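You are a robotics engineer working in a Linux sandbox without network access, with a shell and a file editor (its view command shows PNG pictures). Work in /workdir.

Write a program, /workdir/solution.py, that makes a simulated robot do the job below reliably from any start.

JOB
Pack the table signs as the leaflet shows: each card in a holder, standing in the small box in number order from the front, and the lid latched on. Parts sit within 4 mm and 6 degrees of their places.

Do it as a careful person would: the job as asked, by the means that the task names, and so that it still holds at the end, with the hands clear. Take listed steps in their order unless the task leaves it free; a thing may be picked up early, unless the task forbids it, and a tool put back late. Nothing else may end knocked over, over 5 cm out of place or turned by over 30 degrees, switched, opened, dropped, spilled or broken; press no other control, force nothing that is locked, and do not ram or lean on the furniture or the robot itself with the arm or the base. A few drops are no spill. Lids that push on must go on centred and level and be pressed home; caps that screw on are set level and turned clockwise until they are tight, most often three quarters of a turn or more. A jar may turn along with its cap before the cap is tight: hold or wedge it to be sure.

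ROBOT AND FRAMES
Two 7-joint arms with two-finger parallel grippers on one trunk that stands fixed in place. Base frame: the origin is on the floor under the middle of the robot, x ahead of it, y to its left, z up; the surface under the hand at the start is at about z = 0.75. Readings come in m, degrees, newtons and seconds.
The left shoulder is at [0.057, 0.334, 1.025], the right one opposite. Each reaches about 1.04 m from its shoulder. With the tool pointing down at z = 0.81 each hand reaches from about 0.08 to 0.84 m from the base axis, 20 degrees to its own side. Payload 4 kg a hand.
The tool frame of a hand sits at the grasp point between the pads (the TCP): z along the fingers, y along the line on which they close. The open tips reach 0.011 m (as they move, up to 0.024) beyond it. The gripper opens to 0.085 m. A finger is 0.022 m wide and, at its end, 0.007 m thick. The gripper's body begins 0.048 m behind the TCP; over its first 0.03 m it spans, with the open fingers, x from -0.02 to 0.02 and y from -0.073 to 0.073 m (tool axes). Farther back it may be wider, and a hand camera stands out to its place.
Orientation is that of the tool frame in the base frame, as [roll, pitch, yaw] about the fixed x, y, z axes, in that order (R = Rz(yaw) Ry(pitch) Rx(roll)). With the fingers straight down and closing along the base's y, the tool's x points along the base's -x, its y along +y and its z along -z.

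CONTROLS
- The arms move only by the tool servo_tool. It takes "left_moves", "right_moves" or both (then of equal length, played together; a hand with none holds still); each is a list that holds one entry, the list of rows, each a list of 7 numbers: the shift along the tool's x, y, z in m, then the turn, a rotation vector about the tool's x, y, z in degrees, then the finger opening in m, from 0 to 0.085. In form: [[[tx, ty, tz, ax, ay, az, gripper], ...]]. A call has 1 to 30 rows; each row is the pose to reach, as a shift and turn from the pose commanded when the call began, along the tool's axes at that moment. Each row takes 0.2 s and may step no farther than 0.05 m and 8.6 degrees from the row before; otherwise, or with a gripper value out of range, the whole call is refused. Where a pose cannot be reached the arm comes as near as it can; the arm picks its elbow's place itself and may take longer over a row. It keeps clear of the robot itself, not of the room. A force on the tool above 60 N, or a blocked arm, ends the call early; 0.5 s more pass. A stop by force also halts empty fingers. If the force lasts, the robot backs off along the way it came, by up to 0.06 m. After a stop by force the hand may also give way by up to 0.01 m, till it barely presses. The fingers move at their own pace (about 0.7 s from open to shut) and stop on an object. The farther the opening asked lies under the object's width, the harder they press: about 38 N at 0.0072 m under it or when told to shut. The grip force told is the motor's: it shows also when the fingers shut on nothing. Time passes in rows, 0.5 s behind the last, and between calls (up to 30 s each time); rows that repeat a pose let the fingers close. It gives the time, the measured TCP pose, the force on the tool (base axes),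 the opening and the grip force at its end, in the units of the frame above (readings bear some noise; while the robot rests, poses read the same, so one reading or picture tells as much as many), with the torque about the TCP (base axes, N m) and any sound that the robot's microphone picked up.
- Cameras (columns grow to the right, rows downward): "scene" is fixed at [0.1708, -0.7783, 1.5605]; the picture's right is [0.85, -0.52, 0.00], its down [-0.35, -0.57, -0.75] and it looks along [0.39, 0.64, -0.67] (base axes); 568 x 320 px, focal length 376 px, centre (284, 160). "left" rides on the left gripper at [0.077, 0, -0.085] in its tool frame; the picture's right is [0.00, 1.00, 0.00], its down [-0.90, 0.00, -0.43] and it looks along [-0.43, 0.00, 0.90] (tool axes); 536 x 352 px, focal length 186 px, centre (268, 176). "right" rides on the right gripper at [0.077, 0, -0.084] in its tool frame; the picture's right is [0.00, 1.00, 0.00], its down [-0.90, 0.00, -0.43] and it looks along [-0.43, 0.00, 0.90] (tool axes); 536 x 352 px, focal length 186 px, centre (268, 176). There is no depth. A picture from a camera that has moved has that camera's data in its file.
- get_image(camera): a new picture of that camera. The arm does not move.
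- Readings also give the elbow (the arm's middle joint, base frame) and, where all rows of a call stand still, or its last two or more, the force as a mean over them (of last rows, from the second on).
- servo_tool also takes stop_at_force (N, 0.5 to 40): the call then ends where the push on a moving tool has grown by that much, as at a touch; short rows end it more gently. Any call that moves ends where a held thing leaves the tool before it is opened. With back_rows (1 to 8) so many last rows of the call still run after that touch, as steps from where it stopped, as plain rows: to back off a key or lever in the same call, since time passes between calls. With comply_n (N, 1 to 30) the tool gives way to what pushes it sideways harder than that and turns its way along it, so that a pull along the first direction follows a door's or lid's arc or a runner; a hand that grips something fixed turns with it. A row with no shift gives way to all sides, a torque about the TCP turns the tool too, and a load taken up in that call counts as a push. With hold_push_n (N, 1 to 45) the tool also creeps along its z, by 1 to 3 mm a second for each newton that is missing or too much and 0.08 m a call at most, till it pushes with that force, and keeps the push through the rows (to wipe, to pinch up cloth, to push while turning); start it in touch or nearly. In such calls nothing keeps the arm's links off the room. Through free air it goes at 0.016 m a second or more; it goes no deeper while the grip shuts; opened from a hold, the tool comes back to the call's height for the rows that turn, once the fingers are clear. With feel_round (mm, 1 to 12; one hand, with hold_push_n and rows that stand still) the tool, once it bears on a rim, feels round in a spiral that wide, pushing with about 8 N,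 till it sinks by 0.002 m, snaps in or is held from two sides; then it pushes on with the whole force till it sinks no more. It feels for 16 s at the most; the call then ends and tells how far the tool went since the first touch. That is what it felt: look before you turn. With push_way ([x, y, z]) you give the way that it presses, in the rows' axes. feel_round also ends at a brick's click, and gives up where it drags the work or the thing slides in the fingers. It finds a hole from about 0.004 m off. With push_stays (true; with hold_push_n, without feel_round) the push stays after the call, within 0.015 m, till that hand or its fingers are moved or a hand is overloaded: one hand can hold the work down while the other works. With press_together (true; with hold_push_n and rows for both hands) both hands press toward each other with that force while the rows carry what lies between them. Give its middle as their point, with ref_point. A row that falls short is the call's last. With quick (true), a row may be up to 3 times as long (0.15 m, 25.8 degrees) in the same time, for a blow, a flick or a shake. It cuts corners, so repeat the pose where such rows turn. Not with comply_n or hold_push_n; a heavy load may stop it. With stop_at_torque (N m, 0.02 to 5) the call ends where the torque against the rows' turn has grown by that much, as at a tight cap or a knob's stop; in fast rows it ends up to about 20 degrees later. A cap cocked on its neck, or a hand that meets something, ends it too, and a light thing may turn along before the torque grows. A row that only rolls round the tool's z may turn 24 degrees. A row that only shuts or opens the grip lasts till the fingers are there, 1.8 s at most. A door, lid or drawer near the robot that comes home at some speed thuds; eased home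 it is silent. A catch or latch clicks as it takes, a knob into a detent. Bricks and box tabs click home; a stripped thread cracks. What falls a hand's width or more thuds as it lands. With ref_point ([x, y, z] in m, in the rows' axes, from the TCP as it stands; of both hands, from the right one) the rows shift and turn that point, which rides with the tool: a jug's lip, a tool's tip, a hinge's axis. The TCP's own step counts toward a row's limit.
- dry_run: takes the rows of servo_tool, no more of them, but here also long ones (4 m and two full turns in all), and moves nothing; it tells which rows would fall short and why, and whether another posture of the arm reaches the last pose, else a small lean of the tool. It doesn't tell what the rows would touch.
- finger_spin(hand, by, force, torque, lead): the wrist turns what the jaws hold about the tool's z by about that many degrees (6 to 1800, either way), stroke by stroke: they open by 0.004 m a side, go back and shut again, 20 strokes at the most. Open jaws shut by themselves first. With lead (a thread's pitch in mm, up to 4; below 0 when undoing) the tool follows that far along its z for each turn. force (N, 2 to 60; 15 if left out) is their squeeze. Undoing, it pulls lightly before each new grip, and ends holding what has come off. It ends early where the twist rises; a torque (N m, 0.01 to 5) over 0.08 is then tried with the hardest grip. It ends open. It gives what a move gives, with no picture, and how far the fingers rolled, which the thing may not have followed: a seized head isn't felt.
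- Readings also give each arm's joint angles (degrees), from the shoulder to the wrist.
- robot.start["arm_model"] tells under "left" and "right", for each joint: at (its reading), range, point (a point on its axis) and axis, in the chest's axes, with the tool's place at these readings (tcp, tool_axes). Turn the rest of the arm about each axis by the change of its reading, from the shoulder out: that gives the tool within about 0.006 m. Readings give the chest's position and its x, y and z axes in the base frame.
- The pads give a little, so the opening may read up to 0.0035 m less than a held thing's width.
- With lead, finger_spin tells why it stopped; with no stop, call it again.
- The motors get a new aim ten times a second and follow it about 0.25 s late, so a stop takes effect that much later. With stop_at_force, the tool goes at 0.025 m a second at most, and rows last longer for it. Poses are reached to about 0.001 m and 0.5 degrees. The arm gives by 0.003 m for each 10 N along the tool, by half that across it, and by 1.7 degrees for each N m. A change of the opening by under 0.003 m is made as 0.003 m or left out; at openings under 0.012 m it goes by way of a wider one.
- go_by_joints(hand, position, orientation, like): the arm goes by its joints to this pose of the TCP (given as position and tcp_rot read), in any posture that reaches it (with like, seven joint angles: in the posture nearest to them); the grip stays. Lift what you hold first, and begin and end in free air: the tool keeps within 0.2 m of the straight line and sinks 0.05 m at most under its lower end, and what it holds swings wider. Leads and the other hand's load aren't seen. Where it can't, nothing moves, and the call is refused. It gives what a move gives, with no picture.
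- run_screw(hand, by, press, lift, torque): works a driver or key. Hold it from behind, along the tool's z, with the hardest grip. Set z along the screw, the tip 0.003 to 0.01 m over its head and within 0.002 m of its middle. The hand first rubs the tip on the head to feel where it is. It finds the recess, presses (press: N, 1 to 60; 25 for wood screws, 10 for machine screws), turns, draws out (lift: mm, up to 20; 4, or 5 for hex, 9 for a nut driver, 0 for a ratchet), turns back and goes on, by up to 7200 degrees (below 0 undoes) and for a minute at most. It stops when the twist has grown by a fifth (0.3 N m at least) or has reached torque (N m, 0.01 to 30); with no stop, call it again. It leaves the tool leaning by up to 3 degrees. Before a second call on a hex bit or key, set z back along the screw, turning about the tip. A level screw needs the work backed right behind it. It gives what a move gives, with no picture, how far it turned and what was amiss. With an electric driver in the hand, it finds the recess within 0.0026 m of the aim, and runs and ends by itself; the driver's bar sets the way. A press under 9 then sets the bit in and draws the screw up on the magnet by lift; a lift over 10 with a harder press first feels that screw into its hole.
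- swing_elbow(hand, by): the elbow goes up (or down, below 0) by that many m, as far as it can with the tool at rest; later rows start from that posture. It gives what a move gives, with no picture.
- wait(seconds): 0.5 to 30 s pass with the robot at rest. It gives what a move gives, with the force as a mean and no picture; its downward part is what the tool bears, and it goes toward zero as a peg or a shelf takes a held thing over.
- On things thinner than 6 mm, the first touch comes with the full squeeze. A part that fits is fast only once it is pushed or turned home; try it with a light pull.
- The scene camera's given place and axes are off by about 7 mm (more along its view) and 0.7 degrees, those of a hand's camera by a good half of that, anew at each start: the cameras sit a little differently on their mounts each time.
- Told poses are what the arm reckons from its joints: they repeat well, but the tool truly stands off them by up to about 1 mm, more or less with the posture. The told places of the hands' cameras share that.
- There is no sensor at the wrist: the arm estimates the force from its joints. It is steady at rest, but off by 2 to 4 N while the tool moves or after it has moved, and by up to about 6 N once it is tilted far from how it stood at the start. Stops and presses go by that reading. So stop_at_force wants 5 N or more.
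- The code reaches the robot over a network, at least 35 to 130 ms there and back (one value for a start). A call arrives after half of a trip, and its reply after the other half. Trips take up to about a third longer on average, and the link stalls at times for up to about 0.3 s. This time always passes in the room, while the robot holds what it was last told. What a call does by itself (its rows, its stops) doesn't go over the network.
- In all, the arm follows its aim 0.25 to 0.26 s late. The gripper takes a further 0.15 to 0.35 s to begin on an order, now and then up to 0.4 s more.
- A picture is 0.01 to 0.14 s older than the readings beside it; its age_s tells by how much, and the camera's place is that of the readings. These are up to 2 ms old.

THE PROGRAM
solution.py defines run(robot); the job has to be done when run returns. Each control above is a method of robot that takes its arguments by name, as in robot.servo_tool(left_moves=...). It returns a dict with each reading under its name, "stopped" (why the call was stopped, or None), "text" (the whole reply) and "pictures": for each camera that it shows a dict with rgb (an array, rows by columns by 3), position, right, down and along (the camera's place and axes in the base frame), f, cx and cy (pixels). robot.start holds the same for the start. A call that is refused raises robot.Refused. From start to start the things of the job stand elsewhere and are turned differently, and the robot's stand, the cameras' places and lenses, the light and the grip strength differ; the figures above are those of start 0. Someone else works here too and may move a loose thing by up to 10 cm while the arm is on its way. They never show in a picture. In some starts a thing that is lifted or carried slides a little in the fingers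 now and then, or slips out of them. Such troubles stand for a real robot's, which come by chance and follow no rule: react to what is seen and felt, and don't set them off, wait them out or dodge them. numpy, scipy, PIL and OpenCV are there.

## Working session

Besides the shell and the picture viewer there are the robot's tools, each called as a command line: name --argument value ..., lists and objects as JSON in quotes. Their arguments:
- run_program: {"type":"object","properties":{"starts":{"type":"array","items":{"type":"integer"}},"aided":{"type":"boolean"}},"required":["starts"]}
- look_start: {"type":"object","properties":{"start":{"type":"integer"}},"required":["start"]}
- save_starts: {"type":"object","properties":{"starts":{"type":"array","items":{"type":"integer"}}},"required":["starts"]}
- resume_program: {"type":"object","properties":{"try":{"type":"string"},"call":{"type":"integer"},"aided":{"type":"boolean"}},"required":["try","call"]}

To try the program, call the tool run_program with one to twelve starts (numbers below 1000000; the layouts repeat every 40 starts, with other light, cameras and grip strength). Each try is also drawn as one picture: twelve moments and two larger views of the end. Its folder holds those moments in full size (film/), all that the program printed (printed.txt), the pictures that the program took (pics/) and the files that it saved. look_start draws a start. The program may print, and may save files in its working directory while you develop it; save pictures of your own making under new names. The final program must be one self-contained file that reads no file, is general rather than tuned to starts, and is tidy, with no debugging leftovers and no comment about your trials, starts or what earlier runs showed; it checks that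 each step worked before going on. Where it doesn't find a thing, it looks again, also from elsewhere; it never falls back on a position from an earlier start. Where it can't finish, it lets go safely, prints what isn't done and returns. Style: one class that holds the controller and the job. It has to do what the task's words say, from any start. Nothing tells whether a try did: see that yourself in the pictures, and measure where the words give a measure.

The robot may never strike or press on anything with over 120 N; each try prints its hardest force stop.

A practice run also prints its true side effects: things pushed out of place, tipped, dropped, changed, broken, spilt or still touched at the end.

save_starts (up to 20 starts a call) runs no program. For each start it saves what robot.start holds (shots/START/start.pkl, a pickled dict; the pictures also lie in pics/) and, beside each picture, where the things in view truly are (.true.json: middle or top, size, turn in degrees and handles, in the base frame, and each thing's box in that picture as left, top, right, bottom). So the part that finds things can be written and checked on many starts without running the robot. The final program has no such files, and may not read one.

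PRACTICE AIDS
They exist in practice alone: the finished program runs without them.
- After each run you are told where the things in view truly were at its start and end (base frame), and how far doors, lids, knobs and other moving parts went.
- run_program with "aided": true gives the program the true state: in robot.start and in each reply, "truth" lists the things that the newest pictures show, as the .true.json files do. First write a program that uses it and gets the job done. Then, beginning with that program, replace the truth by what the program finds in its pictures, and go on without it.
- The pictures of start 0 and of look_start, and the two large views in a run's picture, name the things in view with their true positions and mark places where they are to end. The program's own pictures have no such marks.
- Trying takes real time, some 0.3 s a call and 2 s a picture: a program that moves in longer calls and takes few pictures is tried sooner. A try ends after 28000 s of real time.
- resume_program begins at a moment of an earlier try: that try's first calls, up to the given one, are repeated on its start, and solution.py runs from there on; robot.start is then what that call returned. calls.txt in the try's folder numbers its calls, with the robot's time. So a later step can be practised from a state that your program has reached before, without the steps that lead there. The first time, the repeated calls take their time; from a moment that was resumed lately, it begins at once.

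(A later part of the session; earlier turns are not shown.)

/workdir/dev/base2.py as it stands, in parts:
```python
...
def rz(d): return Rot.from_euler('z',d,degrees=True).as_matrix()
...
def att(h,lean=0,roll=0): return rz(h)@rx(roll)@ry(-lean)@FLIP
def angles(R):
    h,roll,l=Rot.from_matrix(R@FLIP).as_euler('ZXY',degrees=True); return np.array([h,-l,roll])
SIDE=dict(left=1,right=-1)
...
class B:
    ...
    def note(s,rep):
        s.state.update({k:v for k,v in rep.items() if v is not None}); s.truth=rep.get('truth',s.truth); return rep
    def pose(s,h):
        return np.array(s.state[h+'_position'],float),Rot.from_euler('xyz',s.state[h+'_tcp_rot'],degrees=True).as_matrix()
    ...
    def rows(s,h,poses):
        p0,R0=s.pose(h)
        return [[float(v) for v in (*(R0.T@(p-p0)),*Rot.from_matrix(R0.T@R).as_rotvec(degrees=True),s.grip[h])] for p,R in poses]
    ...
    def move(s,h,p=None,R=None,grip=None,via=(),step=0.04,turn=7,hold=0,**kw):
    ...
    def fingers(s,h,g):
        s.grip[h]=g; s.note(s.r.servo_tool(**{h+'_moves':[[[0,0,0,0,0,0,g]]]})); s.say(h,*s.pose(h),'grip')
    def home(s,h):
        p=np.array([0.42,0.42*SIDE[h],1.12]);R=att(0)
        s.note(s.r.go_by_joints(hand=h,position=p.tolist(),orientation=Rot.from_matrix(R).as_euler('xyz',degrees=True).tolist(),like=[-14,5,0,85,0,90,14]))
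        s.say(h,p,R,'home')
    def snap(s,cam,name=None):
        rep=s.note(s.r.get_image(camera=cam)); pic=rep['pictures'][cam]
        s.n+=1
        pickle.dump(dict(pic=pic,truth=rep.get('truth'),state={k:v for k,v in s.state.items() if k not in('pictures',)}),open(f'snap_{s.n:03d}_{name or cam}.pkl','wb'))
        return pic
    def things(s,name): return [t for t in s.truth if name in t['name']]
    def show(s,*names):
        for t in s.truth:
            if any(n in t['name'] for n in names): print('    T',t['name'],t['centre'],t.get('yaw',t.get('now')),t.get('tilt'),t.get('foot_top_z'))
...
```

View /workdir/v/a.png

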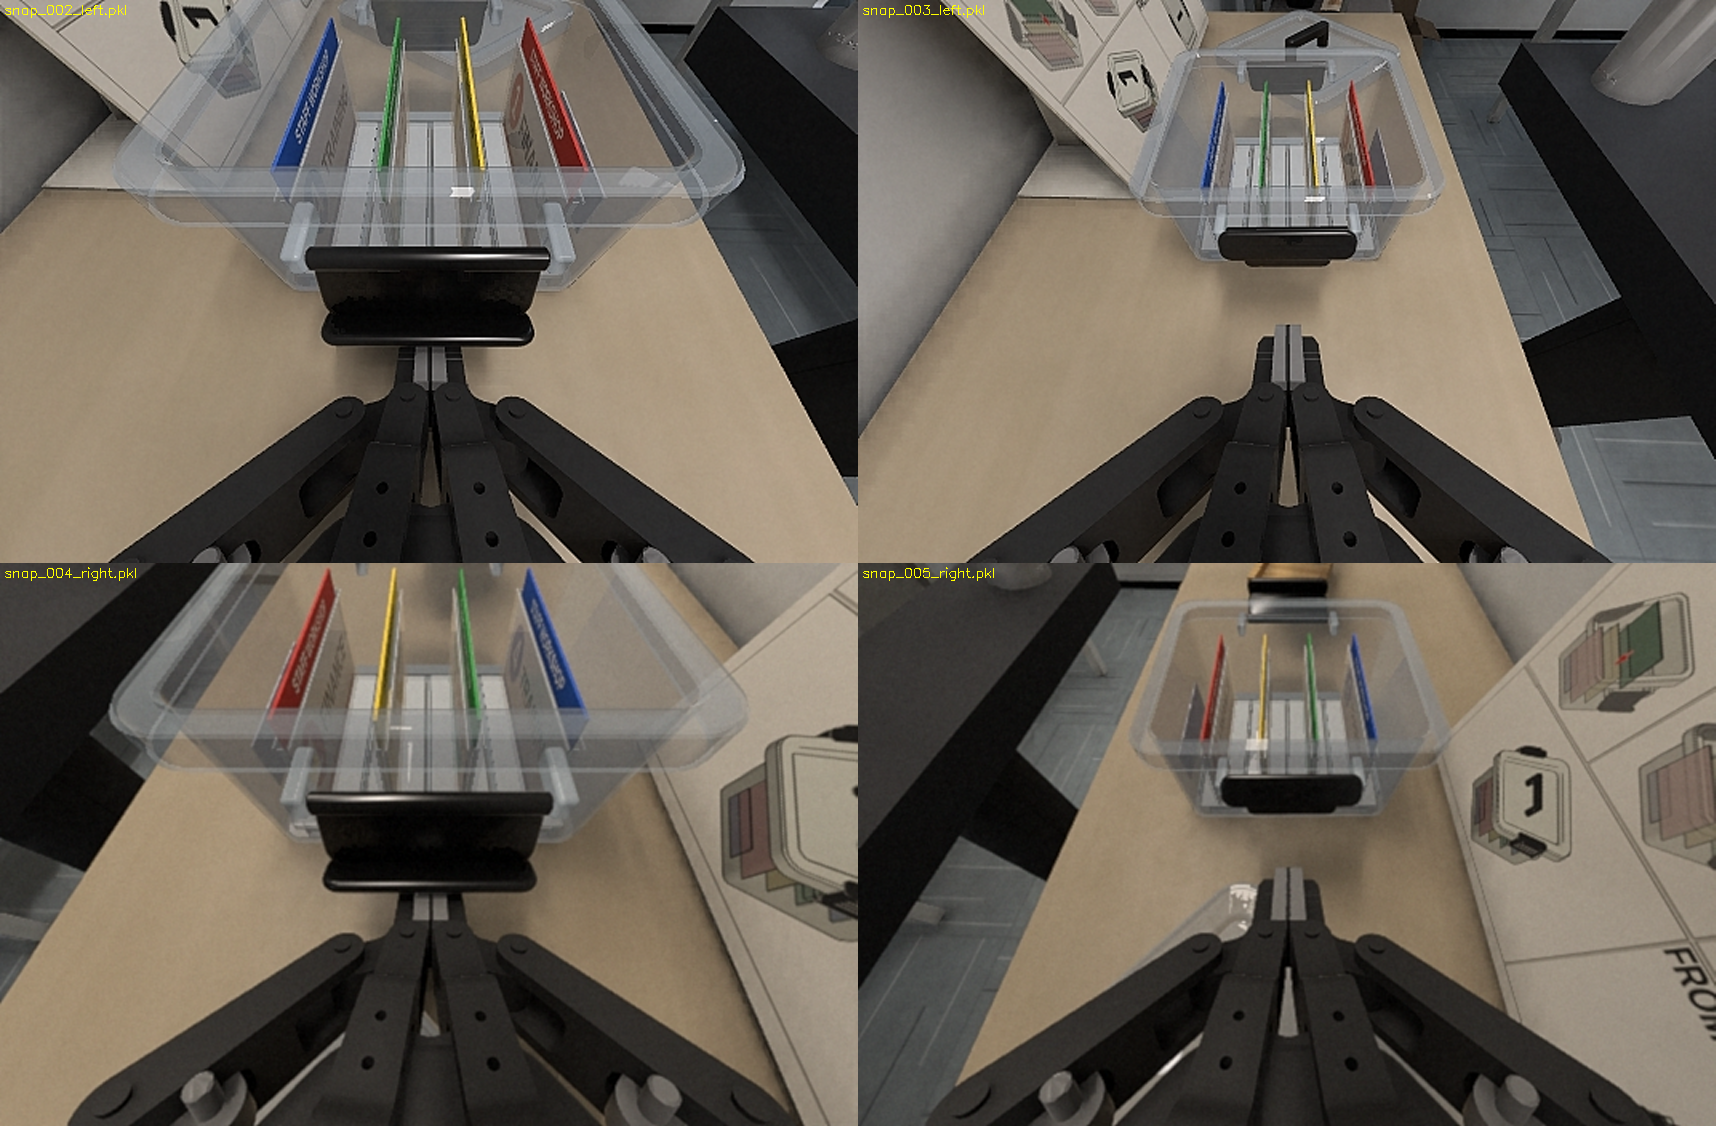

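```bash
cd /workdir; cat > dev/e12.py <<'E'
ERR=dict(left=(1.5,-1.5),right=(-1.5,1.5))
def run(robot):
    b=B(robot)
    b.move('left',(0.45,0.3,1.05),att(-60,20),grip=0)
    b.snap('scene')
    fr={}
    def locate():
        bx=b.things('small clear')[0]
        fr['c']=np.array(bx['centre'])*[1,1,0]; fr['yaw']=bx['yaw']+90; fr['Z']=rz(fr['yaw'])
    W=lambda x,y,z:fr['c']+fr['Z']@np.array([x,y,z])
    LAM=55
    def at(h,y,z):
        s=SIDE[h]; R=att(fr['yaw']-s*90,LAM)
        return W(0,s*y/1000,0.75+z/1000)-R@[0.011,0,0.024],R
    def tip(h):
        p,R=b.pose(h); q=fr['Z'].T@(p+R@[0.011,0,0.024]-fr['c']); return np.array([abs(q[1])*1000,(q[2]-0.75)*1000])
    def go(hs,pts,**kw):
        rep=b.note(robot.servo_tool(**{h+'_moves':[b.rows(h,[at(h,*q) for q in pts])] for h in hs},**kw))
        for l in rep['text'].split('\n'):
            if not l.startswith(('time_s','left_','right_','chest','truth','left joints','right joints')) and l.strip(): print('   >>',l[:300])
        bx=b.things('small clear')[0]
        print(np.round(pts[-1],1),*[(h[0],np.round(tip(h),1).tolist(),b.things(h+' latch')[0]['now'],b.state[h+'_force']) for h in hs],bx['centre'],bx['tilt'],b.things('lid')[0]['centre'])
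        return rep
    u=np.array([np.sin(np.radians(LAM)),np.cos(np.radians(LAM))]);up=np.array([-u[1],u[0]])
    def C(th,pre,rho=28):
        t=np.radians(th+8.3)
        return np.array([107.5,74])+rho*np.array([np.sin(t),np.cos(t)])-7*u+(pre-2.5)*up
    for h in SIDE:
        locate(); e=np.array(ERR[h])
        b.move(h,*at(h,190,130),grip=0)
        b.move(h,*at(h,150,50))
        go([h],[q+e for q in [(140,44),(130,38),(120,34),C(158,-4),C(158,-4)]])
        go([h],[C(158,0)+e,C(158,2.5)+e])
        rho=lambda th:np.interp(th,[110,145],[31.5,28])
        for th in range(148,70,-10): go([h],[C(th+5,2.5,rho(th+5))+e,C(th,2.5,rho(th))+e])
        q=C(78,2.5,31.5)
        go([h],[q+(8,-4),q+(30,0),q+(50,30),q+(70,70)])
    b.move('left',*at('left',220,150))
    b.snap('left'); locate()
    h='right'
    P=np.array([0.522,-0.376,0.75]); Q=rz(48); R=att(48)
    b.move(h,P+[0,0,0.16],R,grip=0.04)
    b.move(h,P+[0,0,0.034],R,step=0.02); b.fingers(h,0)
    p,R=b.pose(h); rel_p=R.T@(P-p); rel_R=R.T@Q
    b.move(h,p+[0,0,0.17],R,step=0.02)
    Qg=rz(fr['yaw']+90); Pg=W(0,0,0.831); Rg=Qg@rel_R.T; pg=Pg-Rg@rel_p
    b.move(h,pg+[0,0,0.07],Rg,step=0.025); b.snap(h,'over')
    b.move(h,pg+[0,0,0.02],Rg,step=0.02)
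    b.move(h,pg-[0,0,0.01],Rg,step=0.004,stop_at_force=6); b.snap(h,'down'); b.show('lid','small clear')
    b.fingers(h,0.04)
    p,R=b.pose(h); b.move(h,p+[0,0,0.08],R,grip=0.085); b.snap(h,'done'); b.show('lid','small clear')
    locate()
    for h in SIDE:
        b.move(h,*at(h,190,160),grip=0); b.move(h,*at(h,165,70))
    b.snap('left');b.snap('right')
    go(SIDE,[(150,60),(135,55),(128,55)])
    for th in range(105,35,-10): go(SIDE,[C(th,2.5,30)])
    for y in list(range(122,116,-2))+list(range(116,98,-1)):
        rep=go(SIDE,[(y,min(94,94-(y-114)*0.7))]*2)
        if rep['stopped'] or max(abs(b.state[h+'_force'][1]) for h in SIDE)>42: break
    go(SIDE,[(115,93),(125,93),(140,95),(170,110)]);b.snap('left');b.snap('right')
    b.show('holder','card','lid')
E
cat dev/base2.py dev/e12.py > solution.py
```

```text
(no output)
```

resume_program --try "008_start0" --call 162 --aided true

```text
start 0: the program ran to its end; ended at 277 s after 74 calls; force stops 0; side effects: none; picture: runs/021_start0/film.png
truly, at the start (base frame, m): small clear box middle [0.541, -0.086, 0.797], turned -88.0 degrees; lid with the black handle middle [0.522, -0.376, 0.769], turned 48.0 degrees; acrylic sign holder middle [0.411, 0.137, 0.781], turned -90.0 degrees; red table card middle [0.538, 0.329, 0.791], turned -10.0 degrees; acrylic sign holder middle [0.51, 0.138, 0.781], turned -88.0 degrees; yellow table card middle [0.528, 0.27, 0.791], turned -10.0 degrees; acrylic sign holder middle [0.58, 0.132, 0.781], turned -93.0 degrees; green table card middle [0.543, 0.359, 0.791], turned -10.0 degrees; acrylic sign holder middle [0.701, 0.138, 0.781], turned -62.0 degrees; blue table card middle [0.532, 0.296, 0.791], turned -10.0 degrees; right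 latch of the small box middle [0.545, -0.2, 0.81], turned to 158.0 degrees (shut 0.0, open 158.0); left latch of the small box middle [0.537, 0.027, 0.81], turned to 158.0 degrees (shut 0.0, open 158.0); card rack middle [0.535, 0.312, 0.76], turned -10.0 degrees; marker pack middle [0.465, 0.435, 0.759], turned -3.0 degrees; red timer middle [0.615, 0.435, 0.759], turned -95.0 degrees; table sign leaflet middle [0.759, -0.29, 0.895], turned -90.0 degrees
truly, at the end (base frame, m): small clear box middle [0.533, -0.085, 0.797], turned -87.0 degrees; lid with the black handle middle [0.532, -0.086, 0.85], turned 93.0 degrees; acrylic sign holder middle [0.594, -0.08, 0.785], turned -87.0 degrees; red table card middle [0.472, -0.087, 0.793], turned -87.0 degrees; acrylic sign holder middle [0.472, -0.088, 0.785], turned -87.0 degrees; yellow table card middle [0.512, -0.085, 0.793], turned -87.0 degrees; acrylic sign holder middle [0.553, -0.085, 0.785], turned -87.0 degrees; green table card middle [0.553, -0.084, 0.793], turned -87.0 degrees; acrylic sign holder middle [0.512, -0.086, 0.785], turned -87.0 degrees; blue table card middle [0.594, -0.079, 0.793], turned -87.0 degrees; left latch of the small box middle [0.528, 0.022, 0.84], turned to -0.0 degrees (shut 0.0, open 158.0); right latch of the small box middle [0.538, -0.192, 0.84], turned to -0.0 degrees (shut 0.0, open 158.0); table sign leaflet middle [0.759, -0.29, 0.895], turned -90.0 degrees; card rack middle [0.535, 0.312, 0.76], turned -10.0 degrees; marker pack middle [0.465, 0.435, 0.759], turned -3.0 degrees; red timer middle [0.615, 0.435, 0.759], turned -95.0 degrees
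truly, parts that move: right latch of the small box turns from 0 (shut) to 158 (open) degrees: 158 at the start, -0 to 158 on the way, -0 at the end; left latch of the small box turns from 0 (shut) to 158 (open) degrees: 158 at the start, -0 to 158 on the way, -0 at the end; brown kit box inner wall turns from 90 (shut) to 0 (open) degrees: -0 at the start, -0 to -0 on the way, -0 at the end
4, 93.8], 11.1, [2.8, -4.0, -4.9]) ('r', [116.1, 93.1], 7.9, [-1.5, -2.7, 0.0]) [0.541, -0.089, 0.798] 0 [0.541, -0.09, 0.851]
[114  94] ('l', [114.3, 93.5], 8.4, [3.3, -3.1, -1.4]) ('r', [115.3, 93.3], 7.0, [-0.9, -5.0, 0.1]) [0.54, -0.088, 0.798] 0 [0.541, -0.089, 0.851]
[113  94] ('l', [114.8, 93.4], 7.8, [2.2, 0.5, -2.1]) ('r', [113.8, 93.1], 6.2, [-1.6, -6.7, 0.3]) [0.54, -0.087, 0.798] 0 [0.54, -0.088, 0.851]
   >> heard: click
[112  94] ('l', [115.0, 92.7], 7.5, [1.3, 0.2, -3.2]) ('r', [111.6, 94.6], -0.0, [-2.2, -6.4, -0.3]) [0.541, -0.087, 0.798] 0 [0.541, -0.086, 0.851]
[111  94] ('l', [113.1, 94.6], 6.9, [1.3, 8.1, -2.6]) ('r', [113.0, 94.4], -0.0, [-1.2, -8.8, 0.1]) [0.541, -0.088, 0.798] 1 [0.541, -0.087, 0.851]
[110  94] ('l', [113.3, 93.8], 6.3, [0.8, 13.3, -4.6]) ('r', [112.6, 94.5], -0.0, [-2.2, -12.6, 1.1]) [0.541, -0.088, 0.798] 0 [0.541, -0.087, 0.851]
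   >> heard: click
[109  94] ('l', [109.9, 94.2], -0.0, [1.5, 11.8, -2.2]) ('r', [113.6, 93.3], -0.0, [-2.2, -16.9, 0.3]) [0.542, -0.089, 0.798] 0 [0.543, -0.091, 0.851]
[108  94] ('l', [109.8, 94.3], -0.0, [0.7, 14.6, -0.5]) ('r', [113.5, 93.3], -0.0, [-1.0, -24.0, 0.6]) [0.542, -0.089, 0.798] 0 [0.543, -0.091, 0.851]
[107  94] ('l', [110.8, 94.4], -0.0, [0.8, 19.9, 0.4]) ('r', [112.4, 93.2], -0.0, [-0.4, -31.3, 1.1]) [0.543, -0.088, 0.798] 0 [0.543, -0.09, 0.851]
[106  94] ('l', [111.8, 94.0], -0.0, [-1.8, 30.8, 4.2]) ('r', [111.5, 93.8], -0.0, [1.4, -37.4, 0.8]) [0.543, -0.088, 0.798] 0 [0.543, -0.089, 0.851]
[105  94] ('l', [111.4, 94.2], -0.0, [-3.4, 41.9, 6.1]) ('r', [111.9, 93.0], -0.0, [0.4, -47.4, 1.3]) [0.543, -0.088, 0.798] 0 [0.543, -0.089, 0.851]
[170 110] ('l', [140.6, 110.0], -0.0, [2.7, -6.3, -4.9]) ('r', [134.9, 111.6], -0.0, [-1.8, 0.8, 1.2]) [0.533, -0.085, 0.797] 0 [0.532, -0.086, 0.85]
    T lid with the black handle [0.532, -0.086, 0.85] 93.0 0 [0.831, 0.869]
    T acrylic sign holder [0.594, -0.08, 0.785] -87.0 0 [0.754, 0.816]
    T red table card [0.472, -0.087, 0.793] -87.0 0 [0.758, 0.828]
    T acrylic sign holder [0.472, -0.088, 0.785] -87.0 0 [0.754, 0.816]
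    T yellow table card [0.512, -0.085, 0.793] -87.0 0 [0.758, 0.828]
    T acrylic sign holder [0.553, -0.085, 0.785] -87.0 0 [0.754, 0.816]
    T green table card [0.553, -0.084, 0.793] -87.0 0 [0.758, 0.828]
    T acrylic sign holder [0.512, -0.086, 0.785] -87.0 0 [0.754, 0.816]
    T blue table card [0.594, -0.079, 0.793] -87.0 0 [0.758, 0.828]
    T card rack [0.535, 0.312, 0.76] -10.0 0 [0.75, 0.77]
```

```bash
cd /workdir; grep -v '^mv' runs/021_start0/printed.txt
```

```text
[113.6  36. ] ('l', [114.2, 36.6], 157.7, [1.4, -5.6, -5.0]) [0.541, -0.086, 0.797] 0 [0.522, -0.376, 0.769]
[109.9  41.3] ('l', [111.7, 41.0], 158.0, [2.5, -3.9, -3.7]) [0.542, -0.087, 0.798] 1 [0.522, -0.376, 0.769]
[114.5  42.8] ('l', [113.6, 42.8], 151.8, [3.0, -5.1, -5.7]) [0.541, -0.087, 0.798] 1 [0.522, -0.376, 0.769]
[119.2  44.6] ('l', [118.0, 44.9], 141.5, [0.3, -4.9, -4.5]) [0.541, -0.087, 0.798] 0 [0.522, -0.376, 0.769]
[123.8  47. ] ('l', [124.3, 46.9], 141.2, [1.6, -6.9, -2.8]) [0.541, -0.087, 0.797] 0 [0.522, -0.376, 0.769]
[128.   50.3] ('l', [127.8, 50.6], 141.2, [1.3, -4.9, -3.1]) [0.541, -0.087, 0.797] 0 [0.522, -0.376, 0.769]
[131.5  54.5] ('l', [131.6, 54.5], 141.2, [1.8, -6.9, -1.9]) [0.541, -0.087, 0.797] 0 [0.522, -0.376, 0.769]
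[133.5  59.6] ('l', [134.3, 58.9], 135.3, [3.1, -2.0, -5.1]) [0.541, -0.087, 0.798] 0 [0.522, -0.376, 0.769]
[134.6  65. ] ('l', [134.8, 65.7], 126.7, [2.5, -1.7, -5.1]) [0.541, -0.088, 0.798] 1 [0.522, -0.376, 0.769]
[134.7  70.5] ('l', [135.1, 70.5], 112.6, [1.9, -2.6, -3.5]) [0.541, -0.09, 0.798] 0 [0.522, -0.376, 0.769]
[203.2 142. ] ('l', [202.2, 142.8], 111.5, [2.1, -6.1, -3.9]) [0.541, -0.09, 0.797] 0 [0.522, -0.376, 0.769]
[110.6  39. ] ('r', [111.6, 38.4], 158.0, [-0.5, -2.5, 0.8]) [0.541, -0.089, 0.798] 0 [0.522, -0.376, 0.769]
[106.9  44.3] ('r', [106.8, 44.6], 158.0, [-1.2, -3.4, -1.7]) [0.541, -0.086, 0.8] 2 [0.522, -0.376, 0.769]
[111.5  45.8] ('r', [110.9, 46.2], 147.3, [-2.1, -1.8, -1.9]) [0.541, -0.086, 0.799] 1 [0.522, -0.376, 0.769]
[116.2  47.6] ('r', [115.3, 47.1], 137.4, [-3.1, -0.8, -3.2]) [0.541, -0.087, 0.798] 1 [0.522, -0.376, 0.769]
[120.8  50. ] ('r', [122.9, 50.5], 120.9, [-1.6, -1.5, -2.0]) [0.541, -0.087, 0.798] 0 [0.522, -0.376, 0.769]
[125.   53.3] ('r', [124.4, 52.8], 115.5, [-1.1, -1.6, -2.3]) [0.541, -0.087, 0.798] 0 [0.522, -0.376, 0.769]
[128.5  57.5] ('r', [128.5, 57.9], 101.5, [-1.9, -1.1, -1.5]) [0.54, -0.087, 0.798] 0 [0.522, -0.376, 0.769]
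[130.5  62.6] ('r', [129.7, 62.6], 90.7, [-0.4, -0.3, -1.3]) [0.541, -0.087, 0.798] 0 [0.522, -0.376, 0.769]
[131.6  68. ] ('r', [130.9, 67.7], 79.8, [-1.5, 1.5, -0.1]) [0.541, -0.087, 0.797] 0 [0.522, -0.376, 0.769]
[131.7  73.5] ('r', [131.8, 73.5], 69.2, [-1.3, 1.5, -0.4]) [0.541, -0.087, 0.798] 0 [0.522, -0.376, 0.769]
[203.2 142. ] ('r', [203.7, 142.6], 69.1, [-0.9, 0.0, 0.0]) [0.541, -0.087, 0.797] 0 [0.522, -0.376, 0.769]
grip right [ 0.5218 -0.3755  0.7836] [48.1  0.2  0.2] err [0. 0. 0.] 0.0 F [-0.9, -0.4, 1.1] gap 0.0156 gf 37.6 j [-6, 41, 0, 102, 0, 37, 54] t 236.6
   >> stopped in row 8 (right hand): the force on the tool changed by as much as was asked; the commanded pose now lies on the row's line, as far along as the tool got
STOP right stopped in row 8 (right hand): the force on the tool changed by as much as was asked; the commanded pose now lies on the row's line, as far along as the tool got
    T small clear box [0.541, -0.087, 0.797] -88.0 0 [0.75, 0.845]
    T lid with the black handle [0.541, -0.087, 0.85] 92.0 0 [0.831, 0.869]
grip right [ 0.5408 -0.0863  0.8648] [92.1  0.3  0.2] err [0. 0. 0.] 0.0 F [-0.1, -0.6, 0.1] gap 0.0405 gf 0.0 j [18, 42, -14, 81, 11, 58, 57] t 246.5
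    T small clear box [0.541, -0.087, 0.797] -88.0 0 [0.75, 0.845]
    T lid with the black handle [0.541, -0.087, 0.85] 92.0 0 [0.831, 0.869]
[128  55] ('l', [129.8, 53.7], 113.8, [1.5, -4.0, -3.7]) ('r', [127.2, 55.5], 69.1, [-1.6, 0.8, 0.3]) [0.541, -0.087, 0.798] 0 [0.541, -0.088, 0.851]
[129.3  58.1] ('l', [129.0, 59.1], 111.9, [3.2, -4.4, -5.7]) ('r', [130.2, 58.2], 69.1, [-1.4, 1.7, 0.8]) [0.54, -0.088, 0.799] 1 [0.541, -0.09, 0.852]
[131.   63.1] ('l', [130.7, 63.2], 103.6, [3.0, -4.2, -5.9]) ('r', [131.2, 62.6], 69.1, [-1.4, 1.2, 0.8]) [0.54, -0.089, 0.799] 1 [0.541, -0.09, 0.852]
[131.7  68.3] ('l', [132.0, 68.0], 92.4, [3.4, -2.3, -4.4]) ('r', [131.6, 68.4], 66.7, [-1.4, 0.2, 0.2]) [0.541, -0.089, 0.799] 1 [0.541, -0.091, 0.852]
[131.6  73.5] ('l', [129.7, 74.1], 61.1, [3.3, -6.2, -3.7]) ('r', [131.9, 73.8], 61.6, [-2.0, 0.4, 0.3]) [0.541, -0.089, 0.797] 0 [0.541, -0.09, 0.85]
[130.5  78.6] ('l', [130.2, 77.8], 57.5, [2.4, -4.7, -2.5]) ('r', [130.1, 78.5], 50.8, [-1.2, -0.3, 0.9]) [0.541, -0.089, 0.798] 0 [0.541, -0.09, 0.851]
[128.6  83.5] ('l', [128.4, 84.3], 43.8, [2.7, -7.2, -4.1]) ('r', [128.8, 83.4], 41.8, [-1.9, -0.7, 0.3]) [0.541, -0.089, 0.797] 0 [0.541, -0.09, 0.85]
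[125.8  87.9] ('l', [126.0, 87.3], 35.9, [0.8, -6.6, -3.3]) ('r', [125.7, 88.5], 27.7, [-1.3, -0.1, 0.9]) [0.541, -0.089, 0.798] 0 [0.541, -0.09, 0.851]
[122.   88.4] ('l', [121.7, 88.4], 28.3, [1.1, -5.6, -2.4]) ('r', [122.2, 87.6], 26.1, [-2.3, 0.0, 1.4]) [0.541, -0.089, 0.797] 0 [0.541, -0.09, 0.85]
[120.   89.8] ('l', [119.9, 90.5], 23.1, [1.1, -6.6, -3.3]) ('r', [119.8, 90.2], 18.1, [-2.3, -0.3, 0.5]) [0.541, -0.089, 0.798] 0 [0.541, -0.09, 0.851]
[118.   91.2] ('l', [117.8, 90.9], 19.7, [1.2, -6.3, -3.4]) ('r', [117.9, 91.1], 13.5, [-2.7, 0.0, 0.6]) [0.541, -0.089, 0.798] 0 [0.541, -0.09, 0.851]
[116.   92.6] ('l', [116.0, 92.6], 14.8, [3.1, -6.3, -3.9]) ('r', [116.5, 92.9], 8.5, [-1.5, 0.3, 0.3]) [0.541, -0.089, 0.798] 0 [0.541, -0.09, 0.851]
[115.   93.3] ('l', [115.4, 93.8], 11.1, [2.8, -4.0, -4.9]) ('r', [116.1, 93.1], 7.9, [-1.5, -2.7, 0.0]) [0.541, -0.089, 0.798] 0 [0.541, -0.09, 0.851]
[114  94] ('l', [114.3, 93.5], 8.4, [3.3, -3.1, -1.4]) ('r', [115.3, 93.3], 7.0, [-0.9, -5.0, 0.1]) [0.54, -0.088, 0.798] 0 [0.541, -0.089, 0.851]
[113  94] ('l', [114.8, 93.4], 7.8, [2.2, 0.5, -2.1]) ('r', [113.8, 93.1], 6.2, [-1.6, -6.7, 0.3]) [0.54, -0.087, 0.798] 0 [0.54, -0.088, 0.851]
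   >> heard: click
[112  94] ('l', [115.0, 92.7], 7.5, [1.3, 0.2, -3.2]) ('r', [111.6, 94.6], -0.0, [-2.2, -6.4, -0.3]) [0.541, -0.087, 0.798] 0 [0.541, -0.086, 0.851]
[111  94] ('l', [113.1, 94.6], 6.9, [1.3, 8.1, -2.6]) ('r', [113.0, 94.4], -0.0, [-1.2, -8.8, 0.1]) [0.541, -0.088, 0.798] 1 [0.541, -0.087, 0.851]
[110  94] ('l', [113.3, 93.8], 6.3, [0.8, 13.3, -4.6]) ('r', [112.6, 94.5], -0.0, [-2.2, -12.6, 1.1]) [0.541, -0.088, 0.798] 0 [0.541, -0.087, 0.851]
   >> heard: click
[109  94] ('l', [109.9, 94.2], -0.0, [1.5, 11.8, -2.2]) ('r', [113.6, 93.3], -0.0, [-2.2, -16.9, 0.3]) [0.542, -0.089, 0.798] 0 [0.543, -0.091, 0.851]
[108  94] ('l', [109.8, 94.3], -0.0, [0.7, 14.6, -0.5]) ('r', [113.5, 93.3], -0.0, [-1.0, -24.0, 0.6]) [0.542, -0.089, 0.798] 0 [0.543, -0.091, 0.851]
[107  94] ('l', [110.8, 94.4], -0.0, [0.8, 19.9, 0.4]) ('r', [112.4, 93.2], -0.0, [-0.4, -31.3, 1.1]) [0.543, -0.088, 0.798] 0 [0.543, -0.09, 0.851]
[106  94] ('l', [111.8, 94.0], -0.0, [-1.8, 30.8, 4.2]) ('r', [111.5, 93.8], -0.0, [1.4, -37.4, 0.8]) [0.543, -0.088, 0.798] 0 [0.543, -0.089, 0.851]
[105  94] ('l', [111.4, 94.2], -0.0, [-3.4, 41.9, 6.1]) ('r', [111.9, 93.0], -0.0, [0.4, -47.4, 1.3]) [0.543, -0.088, 0.798] 0 [0.543, -0.089, 0.851]
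[170 110] ('l', [140.6, 110.0], -0.0, [2.7, -6.3, -4.9]) ('r', [134.9, 111.6], -0.0, [-1.8, 0.8, 1.2]) [0.533, -0.085, 0.797] 0 [0.532, -0.086, 0.85]
    T lid with the black handle [0.532, -0.086, 0.85] 93.0 0 [0.831, 0.869]
    T acrylic sign holder [0.594, -0.08, 0.785] -87.0 0 [0.754, 0.816]
    T red table card [0.472, -0.087, 0.793] -87.0 0 [0.758, 0.828]
    T acrylic sign holder [0.472, -0.088, 0.785] -87.0 0 [0.754, 0.816]
    T yellow table card [0.512, -0.085, 0.793] -87.0 0 [0.758, 0.828]
    T acrylic sign holder [0.553, -0.085, 0.785] -87.0 0 [0.754, 0.816]
    T green table card [0.553, -0.084, 0.793] -87.0 0 [0.758, 0.828]
    T acrylic sign holder [0.512, -0.086, 0.785] -87.0 0 [0.754, 0.816]
    T blue table card [0.594, -0.079, 0.793] -87.0 0 [0.758, 0.828]
    T card rack [0.535, 0.312, 0.76] -10.0 0 [0.75, 0.77]
```

```bash
cd /workdir; cat > dev/e13.py <<'E'
def run(robot):
    b=B(robot); rng=np.random.default_rng(0)
    for h in SIDE: b.home(h)
    for h in SIDE:
        cp,cR=b.pose(h)
        def go(poses):
            nonlocal cp,cR
            rows=[[float(v) for v in (*(cR.T@(p-cp)),*Rot.from_matrix(cR.T@R).as_rotvec(degrees=True),0.085)] for p,R in poses]
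            b.note(robot.servo_tool(**{h+'_moves':[rows]})); cp,cR=poses[-1]
            q,Q=b.pose(h)
            print(h,len(poses),np.round((q-cp)*1000,1),np.round(Rot.from_matrix(Q@cR.T).as_rotvec(degrees=True),2))
        for k in range(5):
            p=np.array([0.55,0.2*SIDE[h],0.95])+rng.uniform(-0.05,0.05,3); R=att(-60*SIDE[h]+rng.uniform(-20,20),rng.uniform(0,30))
            a0=angles(cR);a=angles(R);n=max(int(np.linalg.norm(p-cp)/0.04)+1,int(np.linalg.norm(a-a0)/7)+1)
            go([(cp+(p-cp)*i/n,att(*(a0+(a-a0)*i/n))) for i in range(1,n+1)])
            go([(p,R)]); go([(p,R)]*3)
            go([(p-[0,0,0.002*i],R) for i in range(1,6)])
            go([(p-[0,0,0.011],R)])
            go([(p-[0.001,0,0.011],R)])
            go([(p-[0.002,0,0.011],R)])
            print()
E
cat dev/base2.py dev/e13.py > solution.py
```

```text
(no output)
```

run_program --starts '[0]' --aided true

```text
start 0: the program ran to its end; ended at 89 s after 72 calls; force stops 0; side effects: none; picture: runs/022_start0/film.png
truly, at the start (base frame, m): small clear box middle [0.541, -0.086, 0.797], turned -88.0 degrees; lid with the black handle middle [0.522, -0.376, 0.769], turned 48.0 degrees; acrylic sign holder middle [0.411, 0.137, 0.781], turned -90.0 degrees; red table card middle [0.538, 0.329, 0.791], turned -10.0 degrees; acrylic sign holder middle [0.51, 0.138, 0.781], turned -88.0 degrees; yellow table card middle [0.528, 0.27, 0.791], turned -10.0 degrees; acrylic sign holder middle [0.58, 0.132, 0.781], turned -93.0 degrees; green table card middle [0.543, 0.359, 0.791], turned -10.0 degrees; acrylic sign holder middle [0.701, 0.138, 0.781], turned -62.0 degrees; blue table card middle [0.532, 0.296, 0.791], turned -10.0 degrees; right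 latch of the small box middle [0.545, -0.2, 0.81], turned to 158.0 degrees (shut 0.0, open 158.0); left latch of the small box middle [0.537, 0.027, 0.81], turned to 158.0 degrees (shut 0.0, open 158.0); card rack middle [0.535, 0.312, 0.76], turned -10.0 degrees; marker pack middle [0.465, 0.435, 0.759], turned -3.0 degrees; red timer middle [0.615, 0.435, 0.759], turned -95.0 degrees; table sign leaflet middle [0.759, -0.29, 0.895], turned -90.0 degrees
truly, at the end (base frame, m): small clear box middle [0.541, -0.086, 0.797], turned -88.0 degrees; lid with the black handle middle [0.522, -0.376, 0.769], turned 48.0 degrees; acrylic sign holder middle [0.411, 0.137, 0.781], turned -90.0 degrees; red table card middle [0.538, 0.329, 0.791], turned -10.0 degrees; acrylic sign holder middle [0.51, 0.138, 0.781], turned -88.0 degrees; yellow table card middle [0.528, 0.27, 0.791], turned -10.0 degrees; acrylic sign holder middle [0.58, 0.132, 0.781], turned -93.0 degrees; green table card middle [0.543, 0.359, 0.791], turned -10.0 degrees; acrylic sign holder middle [0.701, 0.138, 0.781], turned -62.0 degrees; blue table card middle [0.532, 0.296, 0.791], turned -10.0 degrees; right latch of the small box middle [0.545, -0.2, 0.81], turned to 158.0 degrees (shut 0.0, open 158.0); table sign leaflet middle [0.759, -0.29, 0.895], turned -90.0 degrees; left latch of the small box middle [0.537, 0.027, 0.81], turned to 158.0 degrees (shut 0.0, open 158.0); card rack middle [0.535, 0.312, 0.76], turned -10.0 degrees; marker pack middle [0.465, 0.435, 0.759], turned -3.0 degrees; red timer middle [0.615, 0.435, 0.759], turned -95.0 degrees
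truly, parts that move: right latch of the small box turns from 0 (shut) to 158 (open) degrees: 158 at the start, 158 to 158 on the way, 158 at the end; left latch of the small box turns from 0 (shut) to 158 (open) degrees: 158 at the start, 158 to 158 on the way, 158 at the end; brown kit box inner wall turns from 90 (shut) to 0 (open) degrees: -0 at the start, -0 to -0 on the way, -0 at the end; brown kit box left front ear turns from 90 (shut) to 0 (open) degrees: -0 at the start, -0 to -0 on the way, -0 at the end; brown kit box wall top turns from 90 (shut) to 0 (open) degrees: -0 at the start, -0 to -0 on the way, -0 at the end
0.03 -0.23 -0.05]
left 1 [1.2 0.2 1.4] [-0.03 -0.23 -0.05]
left 1 [1.1 0.8 1.1] [-0.03 -0.23 -0.05]
left 1 [1.2 0.6 1.4] [-0.07 -0.36 -0.  ]

left 4 [0.9 0.9 0.8] [-0.21 -0.04  0.06]
left 1 [0.8 0.9 0.8] [-0.3  -0.06  0.16]
left 3 [0.8 0.9 0.8] [-0.3  -0.06  0.16]
left 5 [1.2 1.  0.7] [-0.3  -0.06  0.16]
left 1 [1.  1.1 1.2] [-0.3  -0.06  0.16]
left 1 [ 1.3 -0.1  0.8] [-0.3  -0.06  0.16]
left 1 [1.5 0.8 0.9] [-0.3  -0.06  0.16]

left 3 [1.5 0.3 0.7] [-0.2  -0.08  0.31]
left 1 [1.5 0.3 0.6] [-0.2  -0.08  0.31]
left 3 [1.5 0.3 0.7] [-0.2  -0.08  0.31]
left 5 [1.  0.3 0.8] [-0.2  -0.08  0.31]
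left 1 [1.1 0.6 0.7] [-0.2  -0.08  0.31]
left 1 [1.2 1.1 0.9] [-0.2  -0.08  0.31]
left 1 [1.6 0.2 0.9] [-0.2  -0.08  0.31]

left 3 [ 1.  -0.1  0.5] [-0.06 -0.16  0.04]
left 1 [1.3 0.2 0.5] [-0.06 -0.16  0.04]
left 3 [1.3 0.2 0.4] [-0.06 -0.16  0.04]
left 5 [1.6 0.3 0.2] [-0.06 -0.16  0.04]
left 1 [1.4 0.1 0.5] [-0.06 -0.16  0.04]
left 1 [1.6 0.7 0.5] [-0.06 -0.16  0.04]
left 1 [1.2 0.2 0.5] [-0.06 -0.16  0.04]

right 11 [0.9 0.7 0.6] [ 0.01 -0.21  0.01]
right 1 [1.  0.4 1.2] [ 0.19 -0.28 -0.09]
right 3 [1.  0.4 1.2] [ 0.19 -0.28 -0.09]
right 5 [0.9 0.3 0.9] [ 0.19 -0.28 -0.09]
right 1 [0.8 0.4 1.1] [ 0.19 -0.28 -0.09]
right 1 [ 0.3 -0.2  0.8] [ 0.19 -0.28 -0.09]
right 1 [0.4 0.6 1. ] [ 0.19 -0.28 -0.09]

right 3 [0.8 0.5 0.8] [ 0.41 -0.16  0.04]
right 1 [0.9 0.4 0.7] [ 0.25 -0.3  -0.01]
right 3 [0.9 0.4 0.8] [ 0.25 -0.3  -0.01]
right 5 [0.7 0.  0.6] [ 0.28 -0.21  0.01]
right 1 [0.7 0.  0.8] [ 0.25 -0.3  -0.01]
right 1 [1.  0.8 0.7] [ 0.25 -0.3  -0.01]
right 1 [ 1.3 -0.3  0.6] [ 0.25 -0.3  -0.01]

right 3 [0.9 0.  1.3] [ 0.31 -0.27 -0.1 ]
right 1 [1.3 0.  1. ] [ 0.34 -0.18 -0.18]
right 3 [1.3 0.  1. ] [ 0.34 -0.18 -0.18]
right 5 [0.6 0.7 1.1] [ 0.34 -0.18 -0.18]
right 1 [0.7 0.2 1.2] [ 0.34 -0.18 -0.18]
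right 1 [1.  0.  1.2] [ 0.41 -0.29 -0.2 ]
right 1 [1.2 0.7 0.9] [ 0.34 -0.18 -0.18]

right 4 [0.3 0.6 0.9] [0.24 0.07 0.22]
right 1 [0.3 0.5 0.8] [ 0.26 -0.07  0.3 ]
right 3 [0.3 0.6 0.8] [ 0.26 -0.07  0.3 ]
right 5 [0.8 0.1 0.3] [ 0.26 -0.07 -0.2 ]
right 1 [0.7 0.1 1.2] [ 0.2  -0.15 -0.22]
right 1 [ 0.8  1.  -0. ] [ 0.2  -0.15 -0.22]
right 1 [1.4 0.  0.3] [ 0.2  -0.15 -0.22]

right 3 [ 1.3 -0.   1.1] [-0.05 -0.21  0.05]
right 1 [1.1 0.1 0.6] [-0.05 -0.21  0.05]
right 3 [1.2 0.1 0.7] [-0.05 -0.21  0.05]
right 5 [ 1.2 -0.1  0.6] [-0.05 -0.21  0.05]
right 1 [1.2 0.2 0.6] [-0.05 -0.21  0.05]
right 1 [1.3 0.8 0.3] [-0.05 -0.21  0.05]
right 1 [0.8 0.2 0.3] [-0.05 -0.21  0.05]
```

```bash
cd /workdir; cat runs/022_start0/printed.txt
```

```text
home left [0.4195 0.4197 1.1199] [-0.  -0.2  0.1] err [-0.5 -0.3 -0.1] 0.2 F [1.0, -3.5, -1.1] gap 0.0853 gf 0.1 j [-14, 8, 0, 84, 0, 88, 14] t 7.5
home right [ 0.4197 -0.4204  1.1198] [-0.1 -0.2 -0.1] err [-0.3 -0.4 -0.2] 0.2 F [-0.2, 1.0, -0.5] gap 0.0853 gf 0.1 j [-13, 8, 1, 84, 0, 88, 14] t 14.6
left 12 [ 1.8 -0.2  0.8] [-0.16 -0.22  0.02]
left 1 [1.7 0.  0.9] [-0.16 -0.22  0.12]
left 3 [1.7 0.1 1. ] [-0.16 -0.22  0.12]
left 5 [2.  0.3 0.9] [-0.16 -0.22  0.12]
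left 1 [1.8 0.1 0.8] [-0.16 -0.22  0.12]
left 1 [2.1 0.7 1. ] [-0.16 -0.22  0.12]
left 1 [1.3 0.3 0.9] [-0.16 -0.22  0.12]

left 4 [1.2 1.1 1.5] [ 0.01 -0.3  -0.  ]
left 1 [1.  1.2 1.6] [-0.03 -0.23 -0.05]
left 3 [1.  1.1 1.5] [-0.03 -0.23 -0.05]
left 5 [1.  0.2 0.8] [-0.03 -0.23 -0.05]
left 1 [1.2 0.2 1.4] [-0.03 -0.23 -0.05]
left 1 [1.1 0.8 1.1] [-0.03 -0.23 -0.05]
left 1 [1.2 0.6 1.4] [-0.07 -0.36 -0.  ]

left 4 [0.9 0.9 0.8] [-0.21 -0.04  0.06]
left 1 [0.8 0.9 0.8] [-0.3  -0.06  0.16]
left 3 [0.8 0.9 0.8] [-0.3  -0.06  0.16]
left 5 [1.2 1.  0.7] [-0.3  -0.06  0.16]
left 1 [1.  1.1 1.2] [-0.3  -0.06  0.16]
left 1 [ 1.3 -0.1  0.8] [-0.3  -0.06  0.16]
left 1 [1.5 0.8 0.9] [-0.3  -0.06  0.16]

left 3 [1.5 0.3 0.7] [-0.2  -0.08  0.31]
left 1 [1.5 0.3 0.6] [-0.2  -0.08  0.31]
left 3 [1.5 0.3 0.7] [-0.2  -0.08  0.31]
left 5 [1.  0.3 0.8] [-0.2  -0.08  0.31]
left 1 [1.1 0.6 0.7] [-0.2  -0.08  0.31]
left 1 [1.2 1.1 0.9] [-0.2  -0.08  0.31]
left 1 [1.6 0.2 0.9] [-0.2  -0.08  0.31]

left 3 [ 1.  -0.1  0.5] [-0.06 -0.16  0.04]
left 1 [1.3 0.2 0.5] [-0.06 -0.16  0.04]
left 3 [1.3 0.2 0.4] [-0.06 -0.16  0.04]
left 5 [1.6 0.3 0.2] [-0.06 -0.16  0.04]
left 1 [1.4 0.1 0.5] [-0.06 -0.16  0.04]
left 1 [1.6 0.7 0.5] [-0.06 -0.16  0.04]
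left 1 [1.2 0.2 0.5] [-0.06 -0.16  0.04]

right 11 [0.9 0.7 0.6] [ 0.01 -0.21  0.01]
right 1 [1.  0.4 1.2] [ 0.19 -0.28 -0.09]
right 3 [1.  0.4 1.2] [ 0.19 -0.28 -0.09]
right 5 [0.9 0.3 0.9] [ 0.19 -0.28 -0.09]
right 1 [0.8 0.4 1.1] [ 0.19 -0.28 -0.09]
right 1 [ 0.3 -0.2  0.8] [ 0.19 -0.28 -0.09]
right 1 [0.4 0.6 1. ] [ 0.19 -0.28 -0.09]

right 3 [0.8 0.5 0.8] [ 0.41 -0.16  0.04]
right 1 [0.9 0.4 0.7] [ 0.25 -0.3  -0.01]
right 3 [0.9 0.4 0.8] [ 0.25 -0.3  -0.01]
right 5 [0.7 0.  0.6] [ 0.28 -0.21  0.01]
right 1 [0.7 0.  0.8] [ 0.25 -0.3  -0.01]
right 1 [1.  0.8 0.7] [ 0.25 -0.3  -0.01]
right 1 [ 1.3 -0.3  0.6] [ 0.25 -0.3  -0.01]

right 3 [0.9 0.  1.3] [ 0.31 -0.27 -0.1 ]
right 1 [1.3 0.  1. ] [ 0.34 -0.18 -0.18]
right 3 [1.3 0.  1. ] [ 0.34 -0.18 -0.18]
right 5 [0.6 0.7 1.1] [ 0.34 -0.18 -0.18]
right 1 [0.7 0.2 1.2] [ 0.34 -0.18 -0.18]
right 1 [1.  0.  1.2] [ 0.41 -0.29 -0.2 ]
right 1 [1.2 0.7 0.9] [ 0.34 -0.18 -0.18]

right 4 [0.3 0.6 0.9] [0.24 0.07 0.22]
right 1 [0.3 0.5 0.8] [ 0.26 -0.07  0.3 ]
right 3 [0.3 0.6 0.8] [ 0.26 -0.07  0.3 ]
right 5 [0.8 0.1 0.3] [ 0.26 -0.07 -0.2 ]
right 1 [0.7 0.1 1.2] [ 0.2  -0.15 -0.22]
right 1 [ 0.8  1.  -0. ] [ 0.2  -0.15 -0.22]
right 1 [1.4 0.  0.3] [ 0.2  -0.15 -0.22]

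right 3 [ 1.3 -0.   1.1] [-0.05 -0.21  0.05]
right 1 [1.1 0.1 0.6] [-0.05 -0.21  0.05]
right 3 [1.2 0.1 0.7] [-0.05 -0.21  0.05]
right 5 [ 1.2 -0.1  0.6] [-0.05 -0.21  0.05]
right 1 [1.2 0.2 0.6] [-0.05 -0.21  0.05]
right 1 [1.3 0.8 0.3] [-0.05 -0.21  0.05]
right 1 [0.8 0.2 0.3] [-0.05 -0.21  0.05]
```

```bash
cd /workdir; cat > dev/e14.py <<'E'
def run(robot):
    b=B(robot)
    for h in SIDE: b.home(h)
    b.move('right',(0.55,-0.12,0.98),att(90,90),grip=0.085)
    b.move('left',(0.55,0.12,0.93),att(0,0),grip=0); b.snap('right')
    b.move('left',(0.55,0.12,0.93),att(-90,0),grip=0); b.snap('right')
    b.move('left',(0.55,0.12,0.93),att(90,0),grip=0.016); b.snap('right')
E
cat dev/base2.py dev/e14.py > solution.py
```

```text
(no output)
```

run_program --starts '[12]' --aided true

```text
start 12: the program ran to its end; ended at 33 s after 9 calls; force stops 0; side effects: none; picture: runs/023_start12/film.png
truly, at the start (base frame, m): small clear box middle [0.601, -0.08, 0.797], turned -88.0 degrees; lid with the black handle middle [0.623, -0.382, 0.769], turned 168.0 degrees; acrylic sign holder middle [0.515, 0.156, 0.781], turned -100.0 degrees; red table card middle [0.564, 0.34, 0.791], turned -5.0 degrees; acrylic sign holder middle [0.586, 0.142, 0.781], turned -94.0 degrees; yellow table card middle [0.558, 0.28, 0.791], turned -5.0 degrees; acrylic sign holder middle [0.658, 0.127, 0.781], turned -80.0 degrees; green table card middle [0.566, 0.369, 0.791], turned -5.0 degrees; acrylic sign holder middle [0.851, 0.093, 0.781], turned -120.0 degrees; blue table card middle [0.56, 0.306, 0.791], turned -5.0 degrees; right latch of the small box middle [0.606, -0.194, 0.81], turned to 158.0 degrees (shut 0.0, open 158.0); left latch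 of the small box middle [0.596, 0.033, 0.81], turned to 158.0 degrees (shut 0.0, open 158.0); card rack middle [0.562, 0.323, 0.76], turned -5.0 degrees; marker pack middle [0.565, 0.435, 0.759], turned -3.0 degrees
truly, at the end (base frame, m): small clear box middle [0.601, -0.08, 0.797], turned -88.0 degrees; lid with the black handle middle [0.623, -0.382, 0.769], turned 168.0 degrees; acrylic sign holder middle [0.515, 0.156, 0.781], turned -100.0 degrees; red table card middle [0.564, 0.34, 0.791], turned -5.0 degrees; acrylic sign holder middle [0.586, 0.142, 0.781], turned -94.0 degrees; yellow table card middle [0.558, 0.28, 0.791], turned -5.0 degrees; acrylic sign holder middle [0.658, 0.127, 0.781], turned -80.0 degrees; green table card middle [0.566, 0.369, 0.791], turned -5.0 degrees; acrylic sign holder middle [0.851, 0.093, 0.781], turned -120.0 degrees; blue table card middle [0.56, 0.306, 0.791], turned -5.0 degrees; left latch of the small box middle [0.596, 0.033, 0.81], turned to 158.0 degrees (shut 0.0, open 158.0); right latch of the small box middle [0.606, -0.194, 0.81], turned to 158.0 degrees (shut 0.0, open 158.0); card rack middle [0.562, 0.323, 0.76], turned -5.0 degrees; marker pack middle [0.565, 0.435, 0.759], turned -3.0 degrees; table sign leaflet middle [0.848, -0.322, 0.895], turned -88.0 degrees; red timer middle [0.715, 0.435, 0.759], turned -95.0 degrees
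truly, parts that move: right latch of the small box turns from 0 (shut) to 158 (open) degrees: 158 at the start, 158 to 158 on the way, 158 at the end; left latch of the small box turns from 0 (shut) to 158 (open) degrees: 158 at the start, 158 to 158 on the way, 158 at the end; brown kit box left front ear turns from 90 (shut) to 0 (open) degrees: -0 at the start, -0 to -0 on the way, -0 at the end; brown kit box inner wall turns from 90 (shut) to 0 (open) degrees: -0 at the start, -0 to -0 on the way, -0 at the end
home left [0.4195 0.4204 1.1201] [0.  0.1 0.2] err [-0.5  0.4  0.1] 0.2 F [1.5, 0.3, 1.3] gap 0.0851 gf 0.2 j [-12, 8, 2, 85, 0, 88, 15] t 7.2
home right [ 0.4199 -0.42    1.12  ] [-0.1 -0.2 -0.1] err [-0.1  0.   0. ] 0.2 F [0.2, -0.5, 0.2] gap 0.0851 gf 0.1 j [-13, 8, 2, 84, 0, 88, 14] t 14.6
mv right [ 0.5502 -0.1189  0.9807] [90.4 90.2 -0.2] err [0.2 1.1 0.7] 0.5 F [-1.9, -0.7, 1.2] gap 0.0851 gf 0.0 j [-20, 58, -14, 94, -73, 86, 150] t 19.3
mv left [0.5508 0.1198 0.9313] [ 0.2 -0.2 -0.3] err [ 0.8 -0.2  1.3] 0.4 F [0.6, 1.0, -2.7] gap 0.0 gf 14.1 j [18, 36, -8, 78, 4, 67, -27] t 22.6
mv left [0.5498 0.1194 0.9289] [-90.1  -0.1  -0. ] err [-0.2 -0.6 -1.1] 0.1 F [0.6, -0.8, -2.2] gap 0.0 gf 14.0 j [7, 39, -29, 77, 20, 68, 52] t 26.7
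mv left [0.55   0.1193 0.9302] [90.   0.1 -0. ] err [ 0.  -0.7  0.2] 0.1 F [1.7, -1.2, -1.9] gap 0.016 gf 0.0 j [33, 36, 16, 79, -10, 67, -105] t 32.7
```

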